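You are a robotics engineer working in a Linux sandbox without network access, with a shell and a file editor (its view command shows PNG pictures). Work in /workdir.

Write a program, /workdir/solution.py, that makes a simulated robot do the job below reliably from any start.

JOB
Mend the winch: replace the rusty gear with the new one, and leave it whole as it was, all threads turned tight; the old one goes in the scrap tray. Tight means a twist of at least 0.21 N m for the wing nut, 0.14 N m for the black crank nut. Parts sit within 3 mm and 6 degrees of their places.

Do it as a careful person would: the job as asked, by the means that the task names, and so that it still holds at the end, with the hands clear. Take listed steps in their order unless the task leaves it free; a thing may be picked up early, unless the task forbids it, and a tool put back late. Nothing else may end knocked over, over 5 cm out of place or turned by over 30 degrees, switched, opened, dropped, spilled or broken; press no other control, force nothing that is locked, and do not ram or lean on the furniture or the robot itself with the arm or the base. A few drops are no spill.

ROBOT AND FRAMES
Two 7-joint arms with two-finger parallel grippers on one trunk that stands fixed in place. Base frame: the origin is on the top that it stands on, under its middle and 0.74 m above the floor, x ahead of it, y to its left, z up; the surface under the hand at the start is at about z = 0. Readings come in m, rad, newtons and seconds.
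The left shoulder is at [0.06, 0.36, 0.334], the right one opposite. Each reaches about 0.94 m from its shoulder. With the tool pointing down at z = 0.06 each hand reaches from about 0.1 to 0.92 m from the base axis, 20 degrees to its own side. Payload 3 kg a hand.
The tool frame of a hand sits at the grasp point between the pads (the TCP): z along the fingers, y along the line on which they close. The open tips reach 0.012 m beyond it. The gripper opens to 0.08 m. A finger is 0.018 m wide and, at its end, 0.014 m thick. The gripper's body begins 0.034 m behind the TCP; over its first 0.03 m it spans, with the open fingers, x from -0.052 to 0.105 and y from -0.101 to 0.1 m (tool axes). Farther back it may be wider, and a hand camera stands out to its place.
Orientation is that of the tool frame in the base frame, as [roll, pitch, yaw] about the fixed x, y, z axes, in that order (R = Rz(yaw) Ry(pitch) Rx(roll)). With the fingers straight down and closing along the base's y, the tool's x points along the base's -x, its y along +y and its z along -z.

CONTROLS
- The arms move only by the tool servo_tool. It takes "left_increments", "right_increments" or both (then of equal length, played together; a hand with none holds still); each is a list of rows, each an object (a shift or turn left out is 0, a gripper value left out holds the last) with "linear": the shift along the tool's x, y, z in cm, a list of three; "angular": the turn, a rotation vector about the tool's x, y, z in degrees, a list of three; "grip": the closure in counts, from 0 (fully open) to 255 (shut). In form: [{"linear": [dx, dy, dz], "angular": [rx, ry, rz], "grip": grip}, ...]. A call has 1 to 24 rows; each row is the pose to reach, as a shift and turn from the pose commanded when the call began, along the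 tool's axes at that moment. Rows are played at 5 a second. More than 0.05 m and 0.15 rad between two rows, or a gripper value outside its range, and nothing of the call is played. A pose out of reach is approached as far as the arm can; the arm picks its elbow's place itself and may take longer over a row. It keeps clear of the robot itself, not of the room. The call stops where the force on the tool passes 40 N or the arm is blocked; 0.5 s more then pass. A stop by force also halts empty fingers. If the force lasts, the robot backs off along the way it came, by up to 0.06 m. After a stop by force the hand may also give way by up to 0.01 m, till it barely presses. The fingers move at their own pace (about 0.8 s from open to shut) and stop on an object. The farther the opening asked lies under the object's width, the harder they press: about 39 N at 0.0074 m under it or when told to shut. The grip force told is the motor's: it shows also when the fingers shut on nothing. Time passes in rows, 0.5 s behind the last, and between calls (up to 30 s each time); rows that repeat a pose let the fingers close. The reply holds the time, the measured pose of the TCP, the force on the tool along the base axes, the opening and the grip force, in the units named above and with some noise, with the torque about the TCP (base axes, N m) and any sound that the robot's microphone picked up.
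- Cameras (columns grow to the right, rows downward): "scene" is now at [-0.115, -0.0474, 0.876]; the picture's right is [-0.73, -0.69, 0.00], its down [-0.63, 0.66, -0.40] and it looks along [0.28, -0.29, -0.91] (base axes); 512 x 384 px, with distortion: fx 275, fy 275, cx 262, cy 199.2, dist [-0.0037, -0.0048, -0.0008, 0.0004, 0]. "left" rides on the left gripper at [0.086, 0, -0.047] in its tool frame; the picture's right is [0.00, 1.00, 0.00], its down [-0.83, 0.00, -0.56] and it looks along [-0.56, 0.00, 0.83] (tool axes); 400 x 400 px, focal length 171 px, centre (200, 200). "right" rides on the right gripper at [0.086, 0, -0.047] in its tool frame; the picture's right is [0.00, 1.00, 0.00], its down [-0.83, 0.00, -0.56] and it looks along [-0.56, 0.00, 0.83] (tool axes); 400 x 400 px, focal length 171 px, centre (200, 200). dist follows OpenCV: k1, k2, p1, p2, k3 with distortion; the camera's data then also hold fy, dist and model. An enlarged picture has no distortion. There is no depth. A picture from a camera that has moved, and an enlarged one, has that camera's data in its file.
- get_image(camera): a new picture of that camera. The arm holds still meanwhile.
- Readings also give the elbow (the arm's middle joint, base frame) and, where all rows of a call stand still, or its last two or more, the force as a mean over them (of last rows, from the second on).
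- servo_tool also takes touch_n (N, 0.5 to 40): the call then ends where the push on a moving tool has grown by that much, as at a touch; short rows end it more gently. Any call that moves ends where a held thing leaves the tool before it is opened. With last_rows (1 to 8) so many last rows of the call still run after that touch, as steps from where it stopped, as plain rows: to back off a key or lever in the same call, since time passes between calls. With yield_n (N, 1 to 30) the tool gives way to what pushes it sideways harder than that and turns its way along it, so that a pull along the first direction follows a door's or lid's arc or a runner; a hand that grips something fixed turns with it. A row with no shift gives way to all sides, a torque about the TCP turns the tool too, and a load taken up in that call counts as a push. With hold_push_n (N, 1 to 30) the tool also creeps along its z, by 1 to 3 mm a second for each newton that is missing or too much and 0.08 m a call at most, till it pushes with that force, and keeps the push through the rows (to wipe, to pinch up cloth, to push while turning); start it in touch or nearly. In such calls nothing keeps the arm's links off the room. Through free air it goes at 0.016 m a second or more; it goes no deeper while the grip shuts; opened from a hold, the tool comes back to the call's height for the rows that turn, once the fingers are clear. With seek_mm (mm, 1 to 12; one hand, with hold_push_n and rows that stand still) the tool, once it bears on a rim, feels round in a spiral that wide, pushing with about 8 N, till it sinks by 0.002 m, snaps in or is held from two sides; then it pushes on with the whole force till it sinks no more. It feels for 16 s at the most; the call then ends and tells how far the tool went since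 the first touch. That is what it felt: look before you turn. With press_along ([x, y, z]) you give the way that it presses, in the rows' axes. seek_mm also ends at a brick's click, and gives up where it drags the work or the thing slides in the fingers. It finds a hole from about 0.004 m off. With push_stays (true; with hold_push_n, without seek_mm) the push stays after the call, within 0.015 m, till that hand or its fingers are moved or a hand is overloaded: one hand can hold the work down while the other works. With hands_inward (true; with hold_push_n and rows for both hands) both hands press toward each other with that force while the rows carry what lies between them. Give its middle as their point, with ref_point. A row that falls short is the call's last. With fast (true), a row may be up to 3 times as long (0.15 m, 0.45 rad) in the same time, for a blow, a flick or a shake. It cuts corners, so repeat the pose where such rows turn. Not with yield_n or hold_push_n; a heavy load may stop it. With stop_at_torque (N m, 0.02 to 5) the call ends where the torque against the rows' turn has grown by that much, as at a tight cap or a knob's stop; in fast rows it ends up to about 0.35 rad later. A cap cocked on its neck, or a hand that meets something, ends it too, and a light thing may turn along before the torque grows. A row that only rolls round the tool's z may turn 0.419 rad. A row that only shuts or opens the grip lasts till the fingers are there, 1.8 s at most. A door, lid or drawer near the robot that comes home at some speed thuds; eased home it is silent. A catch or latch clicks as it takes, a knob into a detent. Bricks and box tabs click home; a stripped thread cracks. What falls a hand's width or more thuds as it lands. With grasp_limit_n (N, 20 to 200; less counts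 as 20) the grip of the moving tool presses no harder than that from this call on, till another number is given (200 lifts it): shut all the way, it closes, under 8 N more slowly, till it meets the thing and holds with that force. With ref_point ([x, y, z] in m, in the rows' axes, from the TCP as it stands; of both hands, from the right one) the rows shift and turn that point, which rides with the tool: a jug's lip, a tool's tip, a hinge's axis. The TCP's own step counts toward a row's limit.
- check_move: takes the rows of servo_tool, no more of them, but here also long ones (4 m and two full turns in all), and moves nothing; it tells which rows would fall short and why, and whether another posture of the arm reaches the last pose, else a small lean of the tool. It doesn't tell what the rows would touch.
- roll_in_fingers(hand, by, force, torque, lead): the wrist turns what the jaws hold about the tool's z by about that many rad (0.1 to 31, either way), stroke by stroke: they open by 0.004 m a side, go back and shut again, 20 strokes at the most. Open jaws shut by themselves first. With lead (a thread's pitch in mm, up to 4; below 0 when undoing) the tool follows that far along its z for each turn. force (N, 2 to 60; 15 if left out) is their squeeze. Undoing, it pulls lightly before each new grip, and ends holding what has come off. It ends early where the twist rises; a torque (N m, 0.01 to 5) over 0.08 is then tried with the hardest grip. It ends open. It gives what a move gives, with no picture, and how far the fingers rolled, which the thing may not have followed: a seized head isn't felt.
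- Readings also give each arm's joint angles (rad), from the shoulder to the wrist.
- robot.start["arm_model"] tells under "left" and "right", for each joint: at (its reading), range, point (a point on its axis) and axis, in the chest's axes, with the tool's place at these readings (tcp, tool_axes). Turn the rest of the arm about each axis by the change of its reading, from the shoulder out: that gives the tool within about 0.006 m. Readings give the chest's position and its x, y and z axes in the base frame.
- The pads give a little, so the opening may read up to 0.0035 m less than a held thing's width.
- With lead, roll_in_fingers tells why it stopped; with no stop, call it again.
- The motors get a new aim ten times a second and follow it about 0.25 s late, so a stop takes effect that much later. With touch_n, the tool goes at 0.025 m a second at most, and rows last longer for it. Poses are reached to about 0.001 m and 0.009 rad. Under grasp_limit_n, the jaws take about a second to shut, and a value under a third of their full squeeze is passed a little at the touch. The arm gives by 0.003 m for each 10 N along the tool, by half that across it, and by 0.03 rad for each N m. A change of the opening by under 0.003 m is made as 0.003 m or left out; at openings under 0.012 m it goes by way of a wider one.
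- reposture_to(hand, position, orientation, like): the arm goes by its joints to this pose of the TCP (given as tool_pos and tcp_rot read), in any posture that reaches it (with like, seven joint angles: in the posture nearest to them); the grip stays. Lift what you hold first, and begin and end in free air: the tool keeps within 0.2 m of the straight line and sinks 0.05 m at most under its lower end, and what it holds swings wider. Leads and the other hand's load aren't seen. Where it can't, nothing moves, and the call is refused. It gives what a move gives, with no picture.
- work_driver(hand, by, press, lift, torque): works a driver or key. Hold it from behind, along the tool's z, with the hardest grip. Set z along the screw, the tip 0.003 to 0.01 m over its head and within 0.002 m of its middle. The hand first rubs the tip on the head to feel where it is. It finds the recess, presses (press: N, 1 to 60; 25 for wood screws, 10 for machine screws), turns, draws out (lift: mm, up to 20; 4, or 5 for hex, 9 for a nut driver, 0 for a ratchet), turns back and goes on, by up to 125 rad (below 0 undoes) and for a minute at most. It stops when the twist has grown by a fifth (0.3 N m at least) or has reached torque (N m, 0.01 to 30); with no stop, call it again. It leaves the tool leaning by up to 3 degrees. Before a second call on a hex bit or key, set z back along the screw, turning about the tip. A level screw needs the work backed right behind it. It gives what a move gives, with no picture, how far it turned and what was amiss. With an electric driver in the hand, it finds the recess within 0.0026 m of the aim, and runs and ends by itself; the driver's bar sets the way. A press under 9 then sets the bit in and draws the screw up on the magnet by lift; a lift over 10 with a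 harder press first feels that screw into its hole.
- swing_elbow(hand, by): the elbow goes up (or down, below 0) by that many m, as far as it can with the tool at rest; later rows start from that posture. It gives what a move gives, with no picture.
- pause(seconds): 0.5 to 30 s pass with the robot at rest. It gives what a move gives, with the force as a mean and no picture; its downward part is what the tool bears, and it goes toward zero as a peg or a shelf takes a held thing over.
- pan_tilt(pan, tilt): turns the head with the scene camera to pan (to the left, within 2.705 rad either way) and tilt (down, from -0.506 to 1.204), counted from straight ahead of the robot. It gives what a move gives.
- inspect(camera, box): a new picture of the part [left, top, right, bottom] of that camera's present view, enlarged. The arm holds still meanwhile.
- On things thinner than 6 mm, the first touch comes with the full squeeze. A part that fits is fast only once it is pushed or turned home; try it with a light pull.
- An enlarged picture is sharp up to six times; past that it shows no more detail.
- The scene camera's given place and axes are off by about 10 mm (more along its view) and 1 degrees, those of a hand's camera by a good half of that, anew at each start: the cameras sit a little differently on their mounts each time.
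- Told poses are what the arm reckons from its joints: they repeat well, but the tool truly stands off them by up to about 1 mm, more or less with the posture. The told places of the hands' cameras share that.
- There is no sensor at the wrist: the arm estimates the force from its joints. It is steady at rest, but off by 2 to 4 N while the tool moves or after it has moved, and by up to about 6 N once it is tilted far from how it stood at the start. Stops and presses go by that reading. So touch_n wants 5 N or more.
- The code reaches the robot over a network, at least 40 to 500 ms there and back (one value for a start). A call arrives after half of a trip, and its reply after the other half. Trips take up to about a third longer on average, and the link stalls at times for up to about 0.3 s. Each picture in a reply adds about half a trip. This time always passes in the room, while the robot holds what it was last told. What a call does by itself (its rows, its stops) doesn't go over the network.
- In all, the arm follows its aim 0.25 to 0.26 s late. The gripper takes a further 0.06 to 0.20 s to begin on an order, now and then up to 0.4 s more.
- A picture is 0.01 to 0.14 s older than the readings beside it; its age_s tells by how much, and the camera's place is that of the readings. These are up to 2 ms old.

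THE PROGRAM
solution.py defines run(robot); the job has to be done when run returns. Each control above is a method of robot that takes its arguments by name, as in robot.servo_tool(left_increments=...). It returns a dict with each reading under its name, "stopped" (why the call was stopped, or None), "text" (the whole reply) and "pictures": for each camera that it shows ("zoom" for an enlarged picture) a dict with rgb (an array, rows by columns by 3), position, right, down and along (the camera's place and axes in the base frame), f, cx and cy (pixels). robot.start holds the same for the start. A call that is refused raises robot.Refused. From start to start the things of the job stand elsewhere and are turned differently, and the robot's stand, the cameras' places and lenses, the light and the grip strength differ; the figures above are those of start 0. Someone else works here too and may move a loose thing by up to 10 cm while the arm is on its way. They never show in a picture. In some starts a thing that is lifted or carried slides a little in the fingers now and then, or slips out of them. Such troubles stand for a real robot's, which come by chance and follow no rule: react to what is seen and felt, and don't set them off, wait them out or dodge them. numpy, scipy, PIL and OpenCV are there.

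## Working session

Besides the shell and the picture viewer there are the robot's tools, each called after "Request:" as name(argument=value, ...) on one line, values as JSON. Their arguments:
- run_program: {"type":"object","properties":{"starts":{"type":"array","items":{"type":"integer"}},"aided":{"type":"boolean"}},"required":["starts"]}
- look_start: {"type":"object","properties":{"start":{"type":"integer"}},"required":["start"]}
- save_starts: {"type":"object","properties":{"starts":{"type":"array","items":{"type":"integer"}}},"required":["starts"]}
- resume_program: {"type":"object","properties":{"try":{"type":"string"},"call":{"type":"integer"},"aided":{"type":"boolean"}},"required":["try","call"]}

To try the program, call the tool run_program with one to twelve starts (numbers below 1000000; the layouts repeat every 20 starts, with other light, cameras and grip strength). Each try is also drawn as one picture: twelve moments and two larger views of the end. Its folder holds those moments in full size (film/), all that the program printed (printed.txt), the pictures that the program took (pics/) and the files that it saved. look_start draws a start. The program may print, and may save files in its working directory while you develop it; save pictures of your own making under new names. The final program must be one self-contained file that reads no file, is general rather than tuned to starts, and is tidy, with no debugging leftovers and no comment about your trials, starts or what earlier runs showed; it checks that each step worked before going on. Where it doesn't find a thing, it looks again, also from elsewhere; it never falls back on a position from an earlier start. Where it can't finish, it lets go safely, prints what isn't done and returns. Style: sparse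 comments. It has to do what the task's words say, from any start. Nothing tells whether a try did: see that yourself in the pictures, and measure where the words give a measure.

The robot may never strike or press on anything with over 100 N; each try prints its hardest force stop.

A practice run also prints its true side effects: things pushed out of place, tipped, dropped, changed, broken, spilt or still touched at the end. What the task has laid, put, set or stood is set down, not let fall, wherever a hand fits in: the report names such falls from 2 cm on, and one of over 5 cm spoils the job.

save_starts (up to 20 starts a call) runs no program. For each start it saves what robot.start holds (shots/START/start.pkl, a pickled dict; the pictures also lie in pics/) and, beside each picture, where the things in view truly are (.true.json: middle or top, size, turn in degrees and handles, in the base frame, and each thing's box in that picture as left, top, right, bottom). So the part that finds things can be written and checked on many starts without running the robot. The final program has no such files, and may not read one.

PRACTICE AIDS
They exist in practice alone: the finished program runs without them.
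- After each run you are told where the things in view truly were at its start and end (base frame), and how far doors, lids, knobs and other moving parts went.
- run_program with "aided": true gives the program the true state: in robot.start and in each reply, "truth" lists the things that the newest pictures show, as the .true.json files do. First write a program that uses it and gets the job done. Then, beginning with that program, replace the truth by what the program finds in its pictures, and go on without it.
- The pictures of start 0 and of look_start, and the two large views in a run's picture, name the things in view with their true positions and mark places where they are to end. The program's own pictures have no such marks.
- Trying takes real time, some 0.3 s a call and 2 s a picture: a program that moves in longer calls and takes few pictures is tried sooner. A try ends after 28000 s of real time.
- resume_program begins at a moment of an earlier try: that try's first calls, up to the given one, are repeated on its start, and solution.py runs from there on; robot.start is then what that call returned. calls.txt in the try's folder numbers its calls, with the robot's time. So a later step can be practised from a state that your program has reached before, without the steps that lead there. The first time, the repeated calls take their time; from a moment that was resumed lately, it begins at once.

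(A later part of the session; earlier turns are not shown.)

View /tmp/m.png

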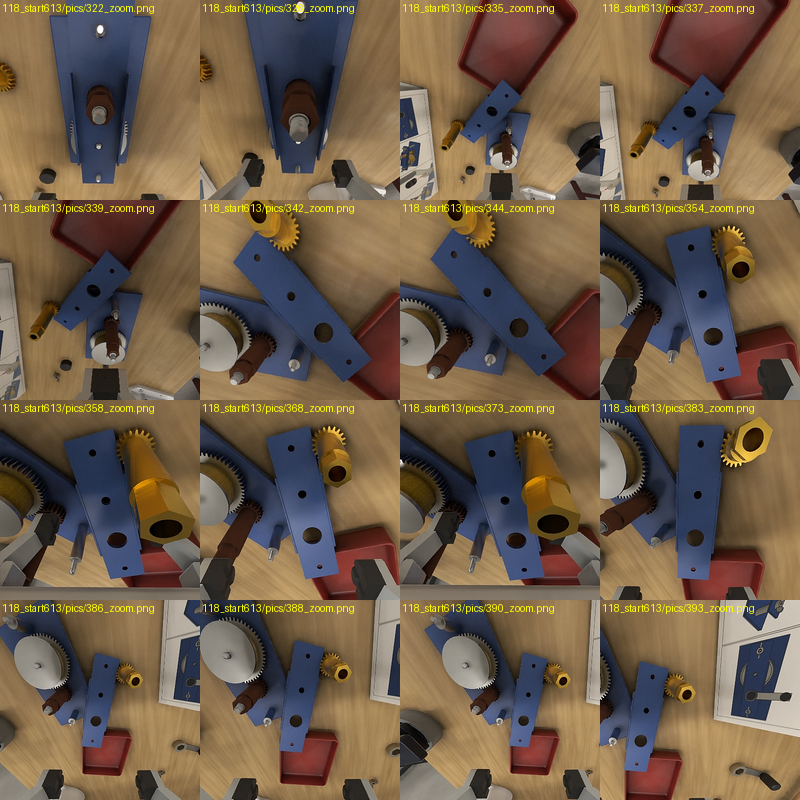

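View /tmp/m2.png

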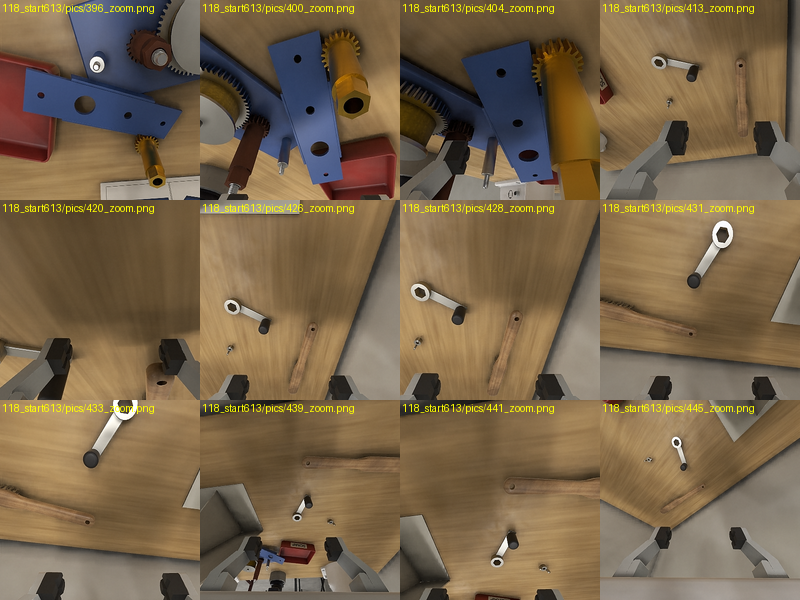

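```bash
cd /workdir && cat src/70_hands.py
```

```text
OVER = 0.135  # empty fingers pass over the loose parts, wherever they are


def hover(T):
    return moved(T, max(0.03, OVER - T[2, 3]) * Z)


class Hands(Eyes):
    """Moves the hands and carries things."""

    def __init__(self, robot):
        super().__init__(robot)
        self.shunned = []  # places where setting something down went wrong
        self.missed = []  # poses in which the fingers failed to get hold

    def route(self, arm, start, end, field, points):
        """A way that stays low but clears everything; it ends over end if that isn't clear."""
        poses = arm.line(start, end)
        z = poses[:, 2, 3]
        needed = np.maximum(z + self.bench.overlap(field, poses, points) + 0.018 + 0.02 * arm.bumps, min(z[0], z[-1]))
        needed[[0, -1]] = np.maximum(needed[[0, -1]], z[[0, -1]])
        steps = np.linalg.norm(np.diff(poses[:, :2, 3], axis=0), axis=1) + 0.1 * abs(np.diff(arm.wrist(poses))) + 0.002
        along = np.r_[0, np.cumsum(steps)]
        poses[:, 2, 3] = (needed - abs(along[:, None] - along)).max(1)
        return poses

    def load(self, part, in_hand, width):
        """Points of the hand and of what it holds, in the tool's axes."""
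        return np.concatenate([BODY, fingertips(width)] + ([apply(in_hand, part.outline())] if part else []))

    def way(self, arm, target, width=None):
        """Raises the hand as the way to the target needs it, and gives that way."""
        if not arm.held:
            arm.rise(min(OVER, target[2, 3]))
        points = self.load(arm.held, arm.held and arm.held.in_hand, max(width or 0, arm.width))
        poses = self.route(arm, arm.goal, target, self.heights(), points)
        arm.rise(poses[0, 2, 3])
        return poses

    def untwist(self, arm):
        """Unwinds the shoulder: with the elbow swung out, the hand passes the place where the upper arm stands upright."""
        arm.run_through(self.way(arm, arm.station(0.47, 0.95)), 0.01)
        if arm.twisted():
            arm.swing(-0.03)
            arm.move(arm.station(0.63, 0.95), 0.01)

    def go(self, arm, target, width=None, within=0.003):
        for _ in range(3):
            if arm.twisted():
                self.untwist(arm)
            arm.straighten()
            outward = arm.inward(target) < min(0.6, arm.inward(arm.goal) - 0.2)
            aslant = lean(target @ FLIP) > 0.2 and norm((target - arm.goal)[:3, 3]) > 0.3
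            *stretches, last = np.array_split(self.way(arm, target, width), 4 if outward or aslant else 1)
            for stretch in stretches:
                arm.run_through(stretch, 0.03)
                arm.straighten()
                if arm.twisted():
                    break
            else:
                return arm.run_through(last, within, width=width)
        arm.hampered = True
        raise Setback('the %s arm keeps winding up' % arm.side)

    def make_way(self, *arms):
        """Sends the other arms to their places of rest."""
        for arm in self.arms:
            if arm not in arms and not arm.resting():
                self.go(arm, arm.home, within=0.01)
                arm.straighten()

    def travel(self, arm, target, width=None, within=0.003):
        self.make_way(arm)
        self.go(arm, target, width, within)
        arm.straighten()

    def look_about(self, arm, stations):
        """Wide pictures from high up; a station is a distance and a bearing from the shoulder, and the hand's yaw."""
        views = []
        for radius, inward, yaw in stations:
            self.travel(arm, hand(arm.station(radius, inward)[:3, 3], arm.sign * yaw), within=0.01)
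            views.append(arm.look())
        return views

    def survey(self):
        """Looks along the bench with both hands, maps it, and finds the winch, the new gear and the tray."""
        for arm in self.arms:
            arm.rise(HIGH)
            arm.straighten()
        views = []
        for arm in sorted(self.arms, key=lambda arm: -arm.inward(arm.at)):
            own = self.look_about(arm, [(0.36, 0.8, PI / 2), (0.34, -0.15, -1.0)])
            sight_fingers(own + [View(self.robot.start['pictures'][arm.side], arm.mount, self.robot.start[arm.side + '_width'])])
            self.bench.learn(*own)
            outward = max(angle for angle in (0.15, 0.5, 0.8)
                          if angle < 0.2 or self.bench.is_bare(arm.station(0.35, -angle)[:3, 3] - 0.13 * arm.sign * Y))
            arm.home = arm.station(0.35, -outward)
            views += own + self.look_about(arm, [(0.35, -outward, 1.3)])
            self.bench.learn(views[-1])
        further = list(itertools.product([(0.33, 0.1, 1.5), (0.4, 1.0, 0.5), (0.4, 0.4, -0.5)], self.arms))
        for thing in (self.winch, self.new, self.tray):
            while not self.spot(views, thing):
                if not further:
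                    raise Stuck('the %s is nowhere to be seen' % thing.name)
                station, arm = further.pop()
                views += self.look_about(arm, [station])
            self.bench.bare |= self.bench.footprint(thing.corners(), 0.02)
        self.origin = self.winch.pose
        for arm in self.arms:
            fit([view for view in views if view.mount is arm.mount], self.winch.shape, self.origin, ON_BENCH, mount=arm.mount)

    def find(self, thing):
        """Looks for a thing that has slipped or was moved, from several sides and ever farther round."""
        last, cells = thing.pose[:3, 3], self.bench.cells
        arm = min(self.arms, key=lambda arm: arm.crowding(last) + 0.1 * arm.resting() + (arm.held is self.plate))
        over = cells.reshape(-1, 3)[(self.bench.distance(last) + 10 * arm.crowding(cells)).argmin()]
        guesses, checked = [], [(0, None)]
        for wrist, height, reach in ((0, 0.2, 0.12), (1.7, 0.2, 0.12), (-1.7, 0.2, 0.15),
                                     (0.8, 0.3, 0.35), (-0.8, 0.3, 0.35), (1.7, 0.2, 0.35)):
            with contextlib.suppress(Setback):
                self.travel(arm, arm.over(over + height * Z, wrist), within=0.01)
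            if thing in [self.old, self.new] + self.stack and self.on_seat(arm, thing):
                return
            checked += [self.second_look(arm, thing, *guess) for guess in guesses]
            quality, T = max(checked, key=lambda entry: entry[0])
            if quality > thing.SEEN + 0.05 + 0.1 * (reach < 0.2):
                return self.found_at(thing, T)
            guesses = self.guesses(arm, thing, reach, thorough=wrist != 0)
        raise Stuck('the %s is lost' % thing.name)

    def choose(self, part, places, costs, arms, freedom=0, seats=False):
        """The easiest arm, hold and place to carry a part to, or None. Seats on the winch are known to have room."""
        holder = [arm for arm in self.arms if arm.held is part]
        source = holder[0].goal @ part.in_hand if holder else self.where(part)
        fields, options = [self.heights(part, margin=margin) for margin in (0.015, 0.005 * (freedom < 2), 0)], []
        for hold in [inverse(part.in_hand)] if holder else part.holds(freedom):
            opening = part.span(hold) + GAP
            start, ends = source @ hold, places @ hold
            cramped, blocked = (not holder and part not in self.winch.fitted and max(
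                0, self.bench.overlap(wide, start[None], BODY)[0], self.bench.overlap(near, start[None], fingertips(opening))[0])
                for wide, near in zip(fields, fields[1:]))
            able = holder or [arm for arm in arms if arm.strain(start) < 0.2]
            misses = sum(mismatch(start, T) < 0.015 for T in self.missed) * (not holder and part not in self.winch.fitted)
            unfit = seats and not part.fits_from(hold)
            if not able or unfit or misses > 1 or blocked > 0.003 or apply(start, BODY)[:, 2].min() < 0.004:
                continue
            crowded = self.bench.overlap(fields[0], ends, self.load(part, inverse(hold), opening)).clip(0) * (not seats)
            for arm in able:
                strain = (arm.strain(ends) + (0 if holder else arm.strain(start))) * (4 if part.fallen() and not freedom else 1)
                total = costs + 3 * (strain + cramped) + 10 * (blocked + crowded)
                total += 0.2 * (lean(start @ FLIP) + misses) + 2 * opening
                total += 0.02 * (abs(arm.wrist(start)) + abs(arm.wrist(ends))) + 0.05 * arm.resting()
                best = [k for k in total.argsort() if crowded[k] < 0.001][:2 if freedom < 2 else 1]
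                options += [(total[k], strain[k], arm, hold, places[k]) for k in best]
        for _, strain, arm, hold, place in sorted(options, key=lambda option: option[0])[:(25, 45, 150)[freedom]]:
            start, end = source @ hold, place @ hold
            onward = self.route(arm, start, end, fields[0], self.load(part, inverse(hold), part.span(hold)))
            if self.feasible(arm, strain, [*onward[::5], end, moved(end, 0.04 * Z), hover(end)], start):
                return arm, hold, place
        return None

    def feasible(self, arm, strain, onward, start):
        """Tells whether the arm gets to start and along the onward way; the robot is asked where that is in doubt."""
        apart = min(norm((T - other.home)[:2, 3]) for T in onward for other in self.arms if other is not arm)
        if strain < 0.2 and (strain > 0.005 or apart < 0.3):
            self.make_way(arm)
            way = self.route(arm, arm.goal, start if arm.held else hover(start), self.heights(), self.load(None, None, 0.05))
            return arm.reaches([*way[::5], start, *onward])
        return strain < 0.2

    def spots(self, part, user, carriers, freedom):
        """Places on the bench within easy reach of the user, some for each of the carriers, and what it costs to use them."""
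        cells = self.bench.cells[::4, ::4]

        def distance(T):
            return np.linalg.norm(cells - T[:3, 3] * [1, 1, 0], axis=-1)

        crowding = user.crowding(cells)
        apart = [(self.tray.pose, 0.21, 2), (self.winch.pose, 0.17, 2)] + [(other.pose, 0.11, 1) for other in self.loose(part)]
        apart += [(arm.home, 0.25, 8) for arm in self.arms if {user, *carriers} - {arm}] + [(T, 0.08, 8) for T in self.shunned]
        cost = sum(weight * (gap - distance(T)).clip(0) for T, gap, weight in apart)
        cost += 0.4 * distance(self.where(part)) + 10 * crowding + 2 * (0.13 - self.bench.elbow_room()[::4, ::4]).clip(0)
        free = (self.heights(part, margin=0.04)[::4, ::4] < 0) & (crowding < 0.01)
        best = np.unique([(cost + 10 * arm.crowding(cells))[free].argsort()[:250] for arm in carriers])
        options = [(level(p, k * PI / 6) @ stance, value + lean(stance)) for stance in part.stances(freedom)
                   for p, value in zip(cells[free][best], cost[free][best]) for k in range(12)]
        if not options:
            raise NoWay('there is no room on the bench for the %s' % part.name)
        places, costs = (np.array(column) for column in zip(*options))
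        return places, costs + (self.hindrance(part, places, [user]) if freedom else 0)

    def hindrance(self, part, places, arms):
        """How hard it would be for one of the arms to take a proper hold of the part at each place."""
        field, points, weight = self.heights(part), self.load(None, None, 0.05), 12 if part.fallen() else 3
        return np.min([weight * arm.strain(places @ hold) + 10 * self.bench.overlap(field, places @ hold, points).clip(0)
                       for hold in part.holds() or part.holds(1) or part.holds(2) for arm in arms], 0)

    def nearest_hold(self, part, hold, wanted):
        """The same hold on a part that was seen anew, turned by the part's symmetry toward the wanted pose."""
        off = turn_vector((inverse(self.where(part)) @ wanted @ inverse(hold))[:3, :3])[2]
        return level(0 * Z, off - (wrap(off, part.period) if part.period else 0)) @ hold

    def check_neighbours(self, arm, part):
        """Backs off, and looks whether the things beside the fingers are still in their places."""
        arm.retreat(OVER + 0.02)
        for other in self.loose(part):
            if norm((other.pose - arm.at)[:2, 3]) < other.extent() + 0.08:
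                self.sight(arm, other)

    def grasp(self, arm, part, hold):
        """Takes a part in the fingers after a look at it; gives the hold that it used."""
        wanted, width = self.where(part) @ hold, part.span(hold)
        self.missed.append(wanted)
        self.travel(arm, hover(wanted), width + GAP)
        while True:
            self.sight(arm, part)
            hold = self.nearest_hold(part, hold, wanted)
            target = self.where(part) @ hold
            gap = max((arm.goal - target)[2, 3], 0.025)
            arm.move(moved(target, gap * Z))
            if gap < 0.06:
                break
            arm.move(moved(target, 0.025 * Z), touch_n=12)
        self.missed[-1] = target
        if arm.lower(target, 8) > 0.002:
            self.check_neighbours(arm, part)
            raise Setback('the fingers came down on something beside the %s' % part.name)
        arm.jaws(0)
        if not arm.grips(width):
            raise Setback('the fingers missed the %s' % part.name)
        off = inverse(arm.at) @ self.missed.pop()
        part.in_hand = pose(off[:3, 3] * [1, 0, 1], turn(turn_vector(off[:3, :3]) * Y)) @ inverse(hold)
        return hold

    def lift(self, arm, part):
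        """Draws a grasped part straight up until it is clear; one that sticks is put back."""
        start, seat = arm.goal, self.winch.fitted.get(part)
        if seat is not None:
            self.winch.give_up(part)
        arm.held, part.stray = part, False
        depth = self.bench.overlap(self.heights(margin=0.01), arm.goal[None], apply(part.in_hand, part.outline()))[0]
        if not arm.pull(max(depth, 0) + 0.018, 12):
            arm.lower(start, 25)
            self.release(arm)
            if seat is None:
                part.lost = True
            else:
                self.winch.take(part, seat)
            raise Setback('the %s is stuck' % part.name)

    def set_down(self, arm, place):
        part = arm.held
        self.shunned.append(place)
        self.travel(arm, moved(place, 0.028 * Z) @ inverse(part.in_hand))
        self.trace_held(arm)
        target = place @ inverse(part.in_hand)
        arm.move(moved(target, max((arm.goal @ part.in_hand - place)[2, 3], 0.01) * Z))
        if (arm.goal - target)[2, 3] > 0.03:
            arm.move(moved(target, 0.02 * Z), touch_n=12)
        if arm.lower(moved(target, -0.008 * Z)) > 0.016:
            raise Setback('the %s met something before it stood' % part.name)
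        self.shunned.pop()
        self.release(arm)
        if lean(place) < 0.6:  # it settles on its foot
            part.pose = level(np.r_[part.pose[:2, 3], place[2, 3] * (lean(place) < 0.1)], heading(part.pose))
        self.sight(arm, part)

    def release(self, arm):
        arm.let_go(GAP)
        arm.rise(arm.goal[2, 3] + 0.03)

    def take_up(self, part, plan):
        """Lifts a part as planned, unless it is in the hand; gives the place, as the hold now needs it."""
        arm, hold, place = plan
        if arm.held is not part:
            place = place @ hold @ inverse(self.grasp(arm, part, hold))
            self.lift(arm, part)
        return place

    def plan_drag(self, part):
        """An arm and its way to draw a part into the open with shut fingers."""
        overlap, field, points = self.bench.overlap, self.heights(part, margin=0.005), self.load(None, None, 0)
        middle, shifts = centre(part.corners()), grid(0.3, 0.02)
        slides = np.array([[pose(share * shift) for share in np.linspace(0, 1, 10)] for shift in shifts])
        costs = self.hindrance(part, slides[:, -1] @ part.pose, self.arms) + 0.3 * np.linalg.norm(shifts, axis=1)
        core, options = middle + 0.6 * (apply(part.pose, part.outline()[::4]) - middle), []
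        unmoved = costs[len(costs) // 2]
        clear = [k for k in costs.argsort() if costs[k] < unmoved - 0.03 and overlap(field, slides[k], core).max() < 0]
        for k, yaw, tilt in itertools.product(clear[:60], np.arange(24) * PI / 12, (0, 0.3, -0.3)):
            way = slides[k] @ pose(middle + 0.012 * Z) @ leaning(yaw, tilt, False)
            if overlap(field, way, points).max() < 0:
                options += [(costs[k] + 3 * arm.strain(way).max() + 0.1 * abs(tilt), arm, way) for arm in self.arms]
        for _, arm, way in sorted(options, key=lambda option: option[0])[:20]:
            if self.feasible(arm, arm.strain(way).max(), [*way, hover(way[-1])], way[0]):
                return arm, way
        raise NoWay('there is no way to get at the %s' % part.name)

    def drag(self, part):
        arm, way = self.plan_drag(part)
        self.travel(arm, hover(way[0]), 0)
        self.sight(arm, part)
        arm.move(moved(way[0], 0.03 * Z), touch_n=12)
        height = arm.lower(moved(way[0], -0.01 * Z)) - 0.01
        arm.follow([moved(way[-1], height * Z)], 0.008, hold_push_n=6)
        part.pose = moved(part.pose, (arm.at - way[0])[:3, 3] * [1, 1, 0])
        arm.goal = arm.at
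        arm.rise(OVER)
        self.sight(arm, part)

    def park(self, part, arms, user):
        """Carries a part with one of the arms to a free place for the arm that needs it next."""
        for freedom in range(1 if part in self.winch.fitted else 3):
            plan = self.choose(part, *self.spots(part, user, arms, freedom), arms, freedom)
            if plan:
                return self.set_down(plan[0], self.take_up(part, plan))
        raise NoWay('there is no way to put the %s aside' % part.name)
```

```bash
cd /workdir && cat src/50_things.py
```

```text
# How freely a pose may be fitted: three shifts (m) and three turns (rad).
ON_BENCH = 0.005, 0.005, 0.0003, 0.003, 0.003, 0.2
FALLEN = 0.005, 0.005, 0.001, 0.15, 0.15, 0.2
PROPPED = 0.005, 0.005, 0.005, 0.3, 0.3, 0.3
ON_PIN = 0.0005, 0.0005, 0.002, 0.035, 0.035, 0.3
IN_HAND = 0.001, 0.0005, 0.001, 0.005, 0.02, 0.01
SLID = 0.002, 0.0005, 0.004, 0.01, 0.1, 0.02
# The turns that a part may have made between the fingers, and how much better than a small tilt each has to fit.
SLIDES = (grid(0.15, 0.05, [Y]), 0), (grid(0.16, 0.04, (Y, Z)), 0.05), (grid(0.6, 0.05, [Y]), 0.1)
THREAD = 12 * PI  # the length of the winch's threads
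GAP = 0.014  # by how much the fingers open wider than what they take


class Thing:
    """Something that the job needs: its pieces by colour, the most telling first, and the turn after which it looks the same."""
    SEEN = 0.47  # the least support in a picture, if it is where it is thought to be

    def __init__(self, name, pieces, period):
        self.name, self.pieces, self.period = name, pieces, period
        roughness = max(piece.roughness for piece in pieces.values())
        self.shape = functools.reduce(Shape.add, pieces.values(), Shape(roughness=roughness))
        self.colour, self.mark = next(iter(pieces.items()))
        self.pose, self.lost, self.stray, self.falls = None, False, False, ()
        self.faint = 0.0  # by how much less will do, where it has proved hard to make out

    def coloured(self, view, T):
        """The share of it that has the right colour in a picture, if it is at that pose."""
        covers = {colour: view.cover(piece, T) for colour, piece in self.pieces.items()}
        return min(view.colours[colour][cover].sum() / max(cover.sum(), 1) for colour, cover in covers.items())

    def belied(self, view, T):
        """Tells whether a picture rules out a pose that its outline fits."""
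        return False

    def corners(self):
        return apply(self.pose, self.shape.corners())

    def place(self, T):
        """Notes a pose that a picture gave, kept from sinking into the bench."""
        self.pose, self.lost = moved(T, -apply(T, self.shape.corners())[:, 2].min().clip(None, 0) * Z), False

    def outline(self):
        return np.concatenate([self.shape.corners(), self.shape.edges[::5, 0]])

    def extent(self):
        return norm(np.ptp(self.shape.corners(), axis=0)) / 2

    def turns(self, span, step=0.003):
        """Turns about z to try within that span, each moving the thing's rim by step."""
        step /= np.linalg.norm(self.shape.corners()[:, :2], axis=1).max()
        return grid(min(span, self.period / 2), step, ([1],))[:, 0]

    def resting(self, R):
        """The pose in which the thing lies on the origin with that orientation, and where its mark is then."""
        corners = self.shape.corners() @ R.T
        T = pose(-np.r_[centre(corners)[:2], corners[:, 2].min()], R)
        return T, centre(apply(T, self.mark.corners()))


class Part(Thing):
    """A thing that the fingers take at grip, with the hand at one of the yaws; falls are the turns that lay it over."""

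    def __init__(self, name, pieces, period, seat, grip, yaws, falls=(), waist=0.0,
                 steady=0.5, tries=0.06 * np.arange(-9, 10), sags=(0.0,), deeper=0.0, spares=()):
        super().__init__(name, pieces, period)
        self.seat, self.grip, self.yaws = pose(seat), np.array(grip), np.radians(yaws)
        self.falls, self.waist = falls, waist  # fallen over, it is held at its waist
        self.steady = steady  # the lean from which it rights itself
        self.tries = tries  # the turns at which it may drop onto its seat
        self.sags = [pose(R=turn(-sag * X)) for sag in sags]  # how it hangs on its seat, or cocked over it
        self.deeper = deeper  # how much lower a leaning hand has to take it
        self.spares = spares  # where else it may be taken, only to be moved
        self.in_hand, self.sag = None, self.sags[0]

    def fallen(self):
        return self.pose is not None and lean(self.pose) > 0.4

    def toppling(self):
        """The level axis about which the part has fallen over."""
        axis = np.cross(Z, self.pose[:3, 2])
        return unit(axis if norm(axis) > 0.3 else self.pose[:3, 0] * [1, 1, 0])

    def level_at(self, point):
        """A level frame in which the fingers take a point of the part."""
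        if not self.fallen():
            return pose(point)
        p, axis = apply(self.pose, point), self.toppling()
        p[2] = max(p[2], self.corners()[:, 2].min() + 0.013)
        return inverse(self.pose) @ level(p, math.atan2(-axis[0], axis[1]))

    def holds(self, freedom=0):
        """Poses of the tool on the part, to fit it or stand it up; with freedom 1 or 2, ever odder ones, only to move it."""
        points, ways = [self.grip - bool(freedom) * self.deeper * Z], [(yaw, 0) for yaw in self.yaws]
        if self.fallen():
            points, ways = [self.waist * Z], [(0, 0.78), (PI, -0.5)]
        if freedom == 1:
            yaws = self.yaws if len(self.yaws) > 2 and not self.fallen() else np.arange(4) * PI / 2
            ways = itertools.product(yaws, (0, 0.33, -0.33, 0.6, -0.55))
        if freedom == 2:
            points += list(np.array(self.spares))
            ways = itertools.product(np.arange(24) * PI / 12, np.arange(-0.9, 1.1, 0.15))
        holds = [self.level_at(point) @ leaning(yaw, tilt, freedom > 0) for point, (yaw, tilt) in itertools.product(points, ways)]
        return [hold @ pose(self.fallen() * np.mean(self.sides(hold)) * Y) for hold in holds
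                if apply(inverse(hold), self.shape.corners())[:, 2].min() > -0.03 and 0 < self.span(hold) < 0.06]

    def fits_from(self, hold):
        """Tells whether a hold is near enough to a proper one for fitting the part."""
        return lean(hold @ FLIP) < 0.25 and norm(hold[:3, 3] - self.grip) < 0.009

    def stances(self, freedom=0):
        """How it may be set down: upright, or, if it has fallen over, as nearly so as the hand gets it."""
        if not self.fallen():
            return [np.eye(4)]
        angles = [0] if freedom else min(lean(self.pose), 1.6) - np.linspace(0, self.steady, 3)
        return [self.resting(turn(-angle * self.toppling()) @ self.pose[:3, :3])[0] for angle in angles]

    def sides(self, hold):
        """Where along their way the pads meet the part."""
        ticks = np.arange(-0.05, 0.05, 0.0004)
        points = apply(hold, grid(0.009, 0.003, (X, Z))[:, None] + 0.003 * Z + ticks[:, None] * Y)
        inside = sum((points @ planes[:, :3].T + planes[:, 3] < 0).all(2).any(0) for planes, _ in self.shape.solids)
        return ticks[inside > 0][[0, -1]] if inside.any() else np.zeros(2)

    def span(self, hold):
        return np.ptp(self.sides(hold))


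class Nut(Part):
    """A threaded part. Open fingers drive wings after some play, and rise by hop to turn back over them."""

    def __init__(self, *part, pitch, tight, play=0.0, hop=0.0, **more):
        super().__init__(*part, **more)
        self.pitch, self.tight, self.play, self.hop = pitch, tight, play, hop
        self.width = self.span(hand(self.grip, 0))
        self.opening = self.width + 0.011
        self.driving = self.opening if play else 0.0
        self.undone = 0.0  # rad from its tight place

    def holds(self, freedom=0):
        """A nut isn't taken end-on: a pad would wedge between its wings."""
        return [hold for hold in super().holds(freedom) if abs(hold[2, 1]) < 0.7]

    def height(self, turned=0.0):
        return np.clip(self.undone + turned, 0, THREAD) * self.pitch / (2 * PI)


class CapNut(Nut):
    def belied(self, view, T):
        """It looks alike from both ends, but for the dark hole in its foot."""
        facing = unit(apply(inverse(T), view.camera()[:3, 3]) - 0.008 * Z)[2]
        end = 0.016 * (facing > 0) * Z
        hole, face = (np.median(sample(view.image, view.project(apply(T, end + radius * circle(12)))))
                      for radius in (0.0015, 0.008))
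        return abs(facing) > 0.4 and (hole < 0.6 * face) == (facing > 0)


def gear(name, colour):
    return Part(name, {colour: gear_shape()}, PI / 3, (SPINDLE, 0, 0.012), (0, 0, 0.085), range(30, 360, 60), [1.6 * X], 0.062,
                steady=0.22, spares=[(0, 0, 0.078)])


def wing_nut(x):
    falls = [turn_vector(turn(fall) @ turn(roll * Z)) for fall in (1.57 * X, 0.83 * Y) for roll in (-0.35, 0, 0.35)]
    falls += [2.1 * X, PI * X]
    return Nut('wing nut', {'steel': wing_shape()}, PI, (x, 0, 0.058), (0, 0, 0.024), (0, 180), falls, 0.012,
               pitch=0.001, tight=0.21, play=0.5, hop=0.01, deeper=0.0095)


def black_nut():
    return CapNut('black nut', {'black': knob_shape()}, 0, (SPINDLE, 0, 0.1), (0, 0, 0.0155), range(0, 360, 30),
                  [1.57 * X, PI * X], 0.01, pitch=0.00125, tight=0.14)


def crank():
    falls = np.outer([-1.57, -1.0, -0.5, 0.5, 1.0, 1.57], Y)
    return Part('crank', {'black': handle_shape(), 'steel': crank_shape()}, 2 * PI, (SPINDLE, 0, 0.0835), (0, 0, 0.0185),
                (0, 180), falls, 0.02, sags=np.arange(0.052, 0.4, 0.08), spares=[(0, 0.045, 0.008), (0, 0.075, 0.034)])


def cover_plate():
    return Part('cover plate', {'blue': plate_shape()}, 2 * PI, (0, 0, 0.054), (-0.03, 0, 0.0155), (0, 180),
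                [0.25 * Y, -0.25 * Y, 0.5 * X, -0.5 * X], tries=0.008 * np.arange(-2, 3), spares=[(0.03, 0, 0.0155)])


class Winch(Part):
    """The frame with the parts that are on it. To slide it, the hand takes the cover plate, or else the drum."""
    SEEN = 0.41
    AXLE = -0.09 * X  # led by its other end, it turns about this point

    def __init__(self, parts):
        super().__init__('winch', {'blue': frame_shape()}, 2 * PI, (0, 0, 0), (0, 0, 0), ())
        self.frame, self.fitted = self.shape, {}
        for part in parts:
            self.take(part, part.seat)

    def take(self, part, seat, tilt=0.0):
        self.fitted[part], part.pose, part.lost = seat, None, False
        part.sag = min(part.sags, key=lambda sag: abs(lean(sag) - tilt))
        self.rebuild()

    def give_up(self, part):
        part.pose = self.pose @ self.fitted.pop(part)
        self.rebuild()

    def rebuild(self):
        self.shape = Shape().add(self.frame)
        for part, seat in self.fitted.items():
            self.shape.add(part.shape, seat @ part.sag)

    def covers(self, point):
        return (abs(apply(inverse(self.pose), point)[:2]) < [0.095, 0.05]).all()

    def holds(self, freedom=0):
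        ways = (-0.04, 0.068, -0.2, 0), (-0.04, 0.068, -0.35, PI), (0.083, 0.059, 0.5, PI), (0.083, 0.059, 0.6, 0)
        if not any(part.name == 'cover plate' for part in self.fitted):
            ways = (DRUM, 0.052, -0.5, 0), (DRUM, 0.052, -0.4, PI)
        return [pose([x, 0, z], turn(tilt * Y)) @ hand(0 * Z, yaw) for x, z, tilt, yaw in ways]

    def bends(self, places, hold):
        """The turns before and after the straight way to each place. Held at its end, it only runs lengthwise."""
        steps = inverse(self.pose) @ places
        shifts = steps[:, :3, :3] @ self.AXLE + steps[:, :3, 3] - self.AXLE
        first = wrap(np.arctan2(shifts[:, 1], shifts[:, 0]), PI) * (np.linalg.norm(shifts, axis=1) > 0.01) * (hold[0, 3] > 0)
        return first, np.arctan2(steps[:, 1, 0], steps[:, 0, 0]) - first

    def effort(self, places, hold):
        return abs(np.array(self.bends(places, hold))).sum(0) * (0.1 if hold[0, 3] > 0 else 1)

    def sweep(self, place, hold):
        (first,), (second,) = self.bends(place[None], hold)
        a, b = apply(self.pose, self.AXLE), apply(place, self.AXLE)
        ticks = np.linspace(0, 3, 25)
        shares, angles = np.interp(ticks, range(4), [0, 0, 1, 1]), np.interp(ticks, range(4), [0, first, first, first + second])
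        return np.array([level(a + share * (b - a), heading(self.pose) + angle) @ pose(-self.AXLE)
                         for share, angle in zip(shares, angles)])
```

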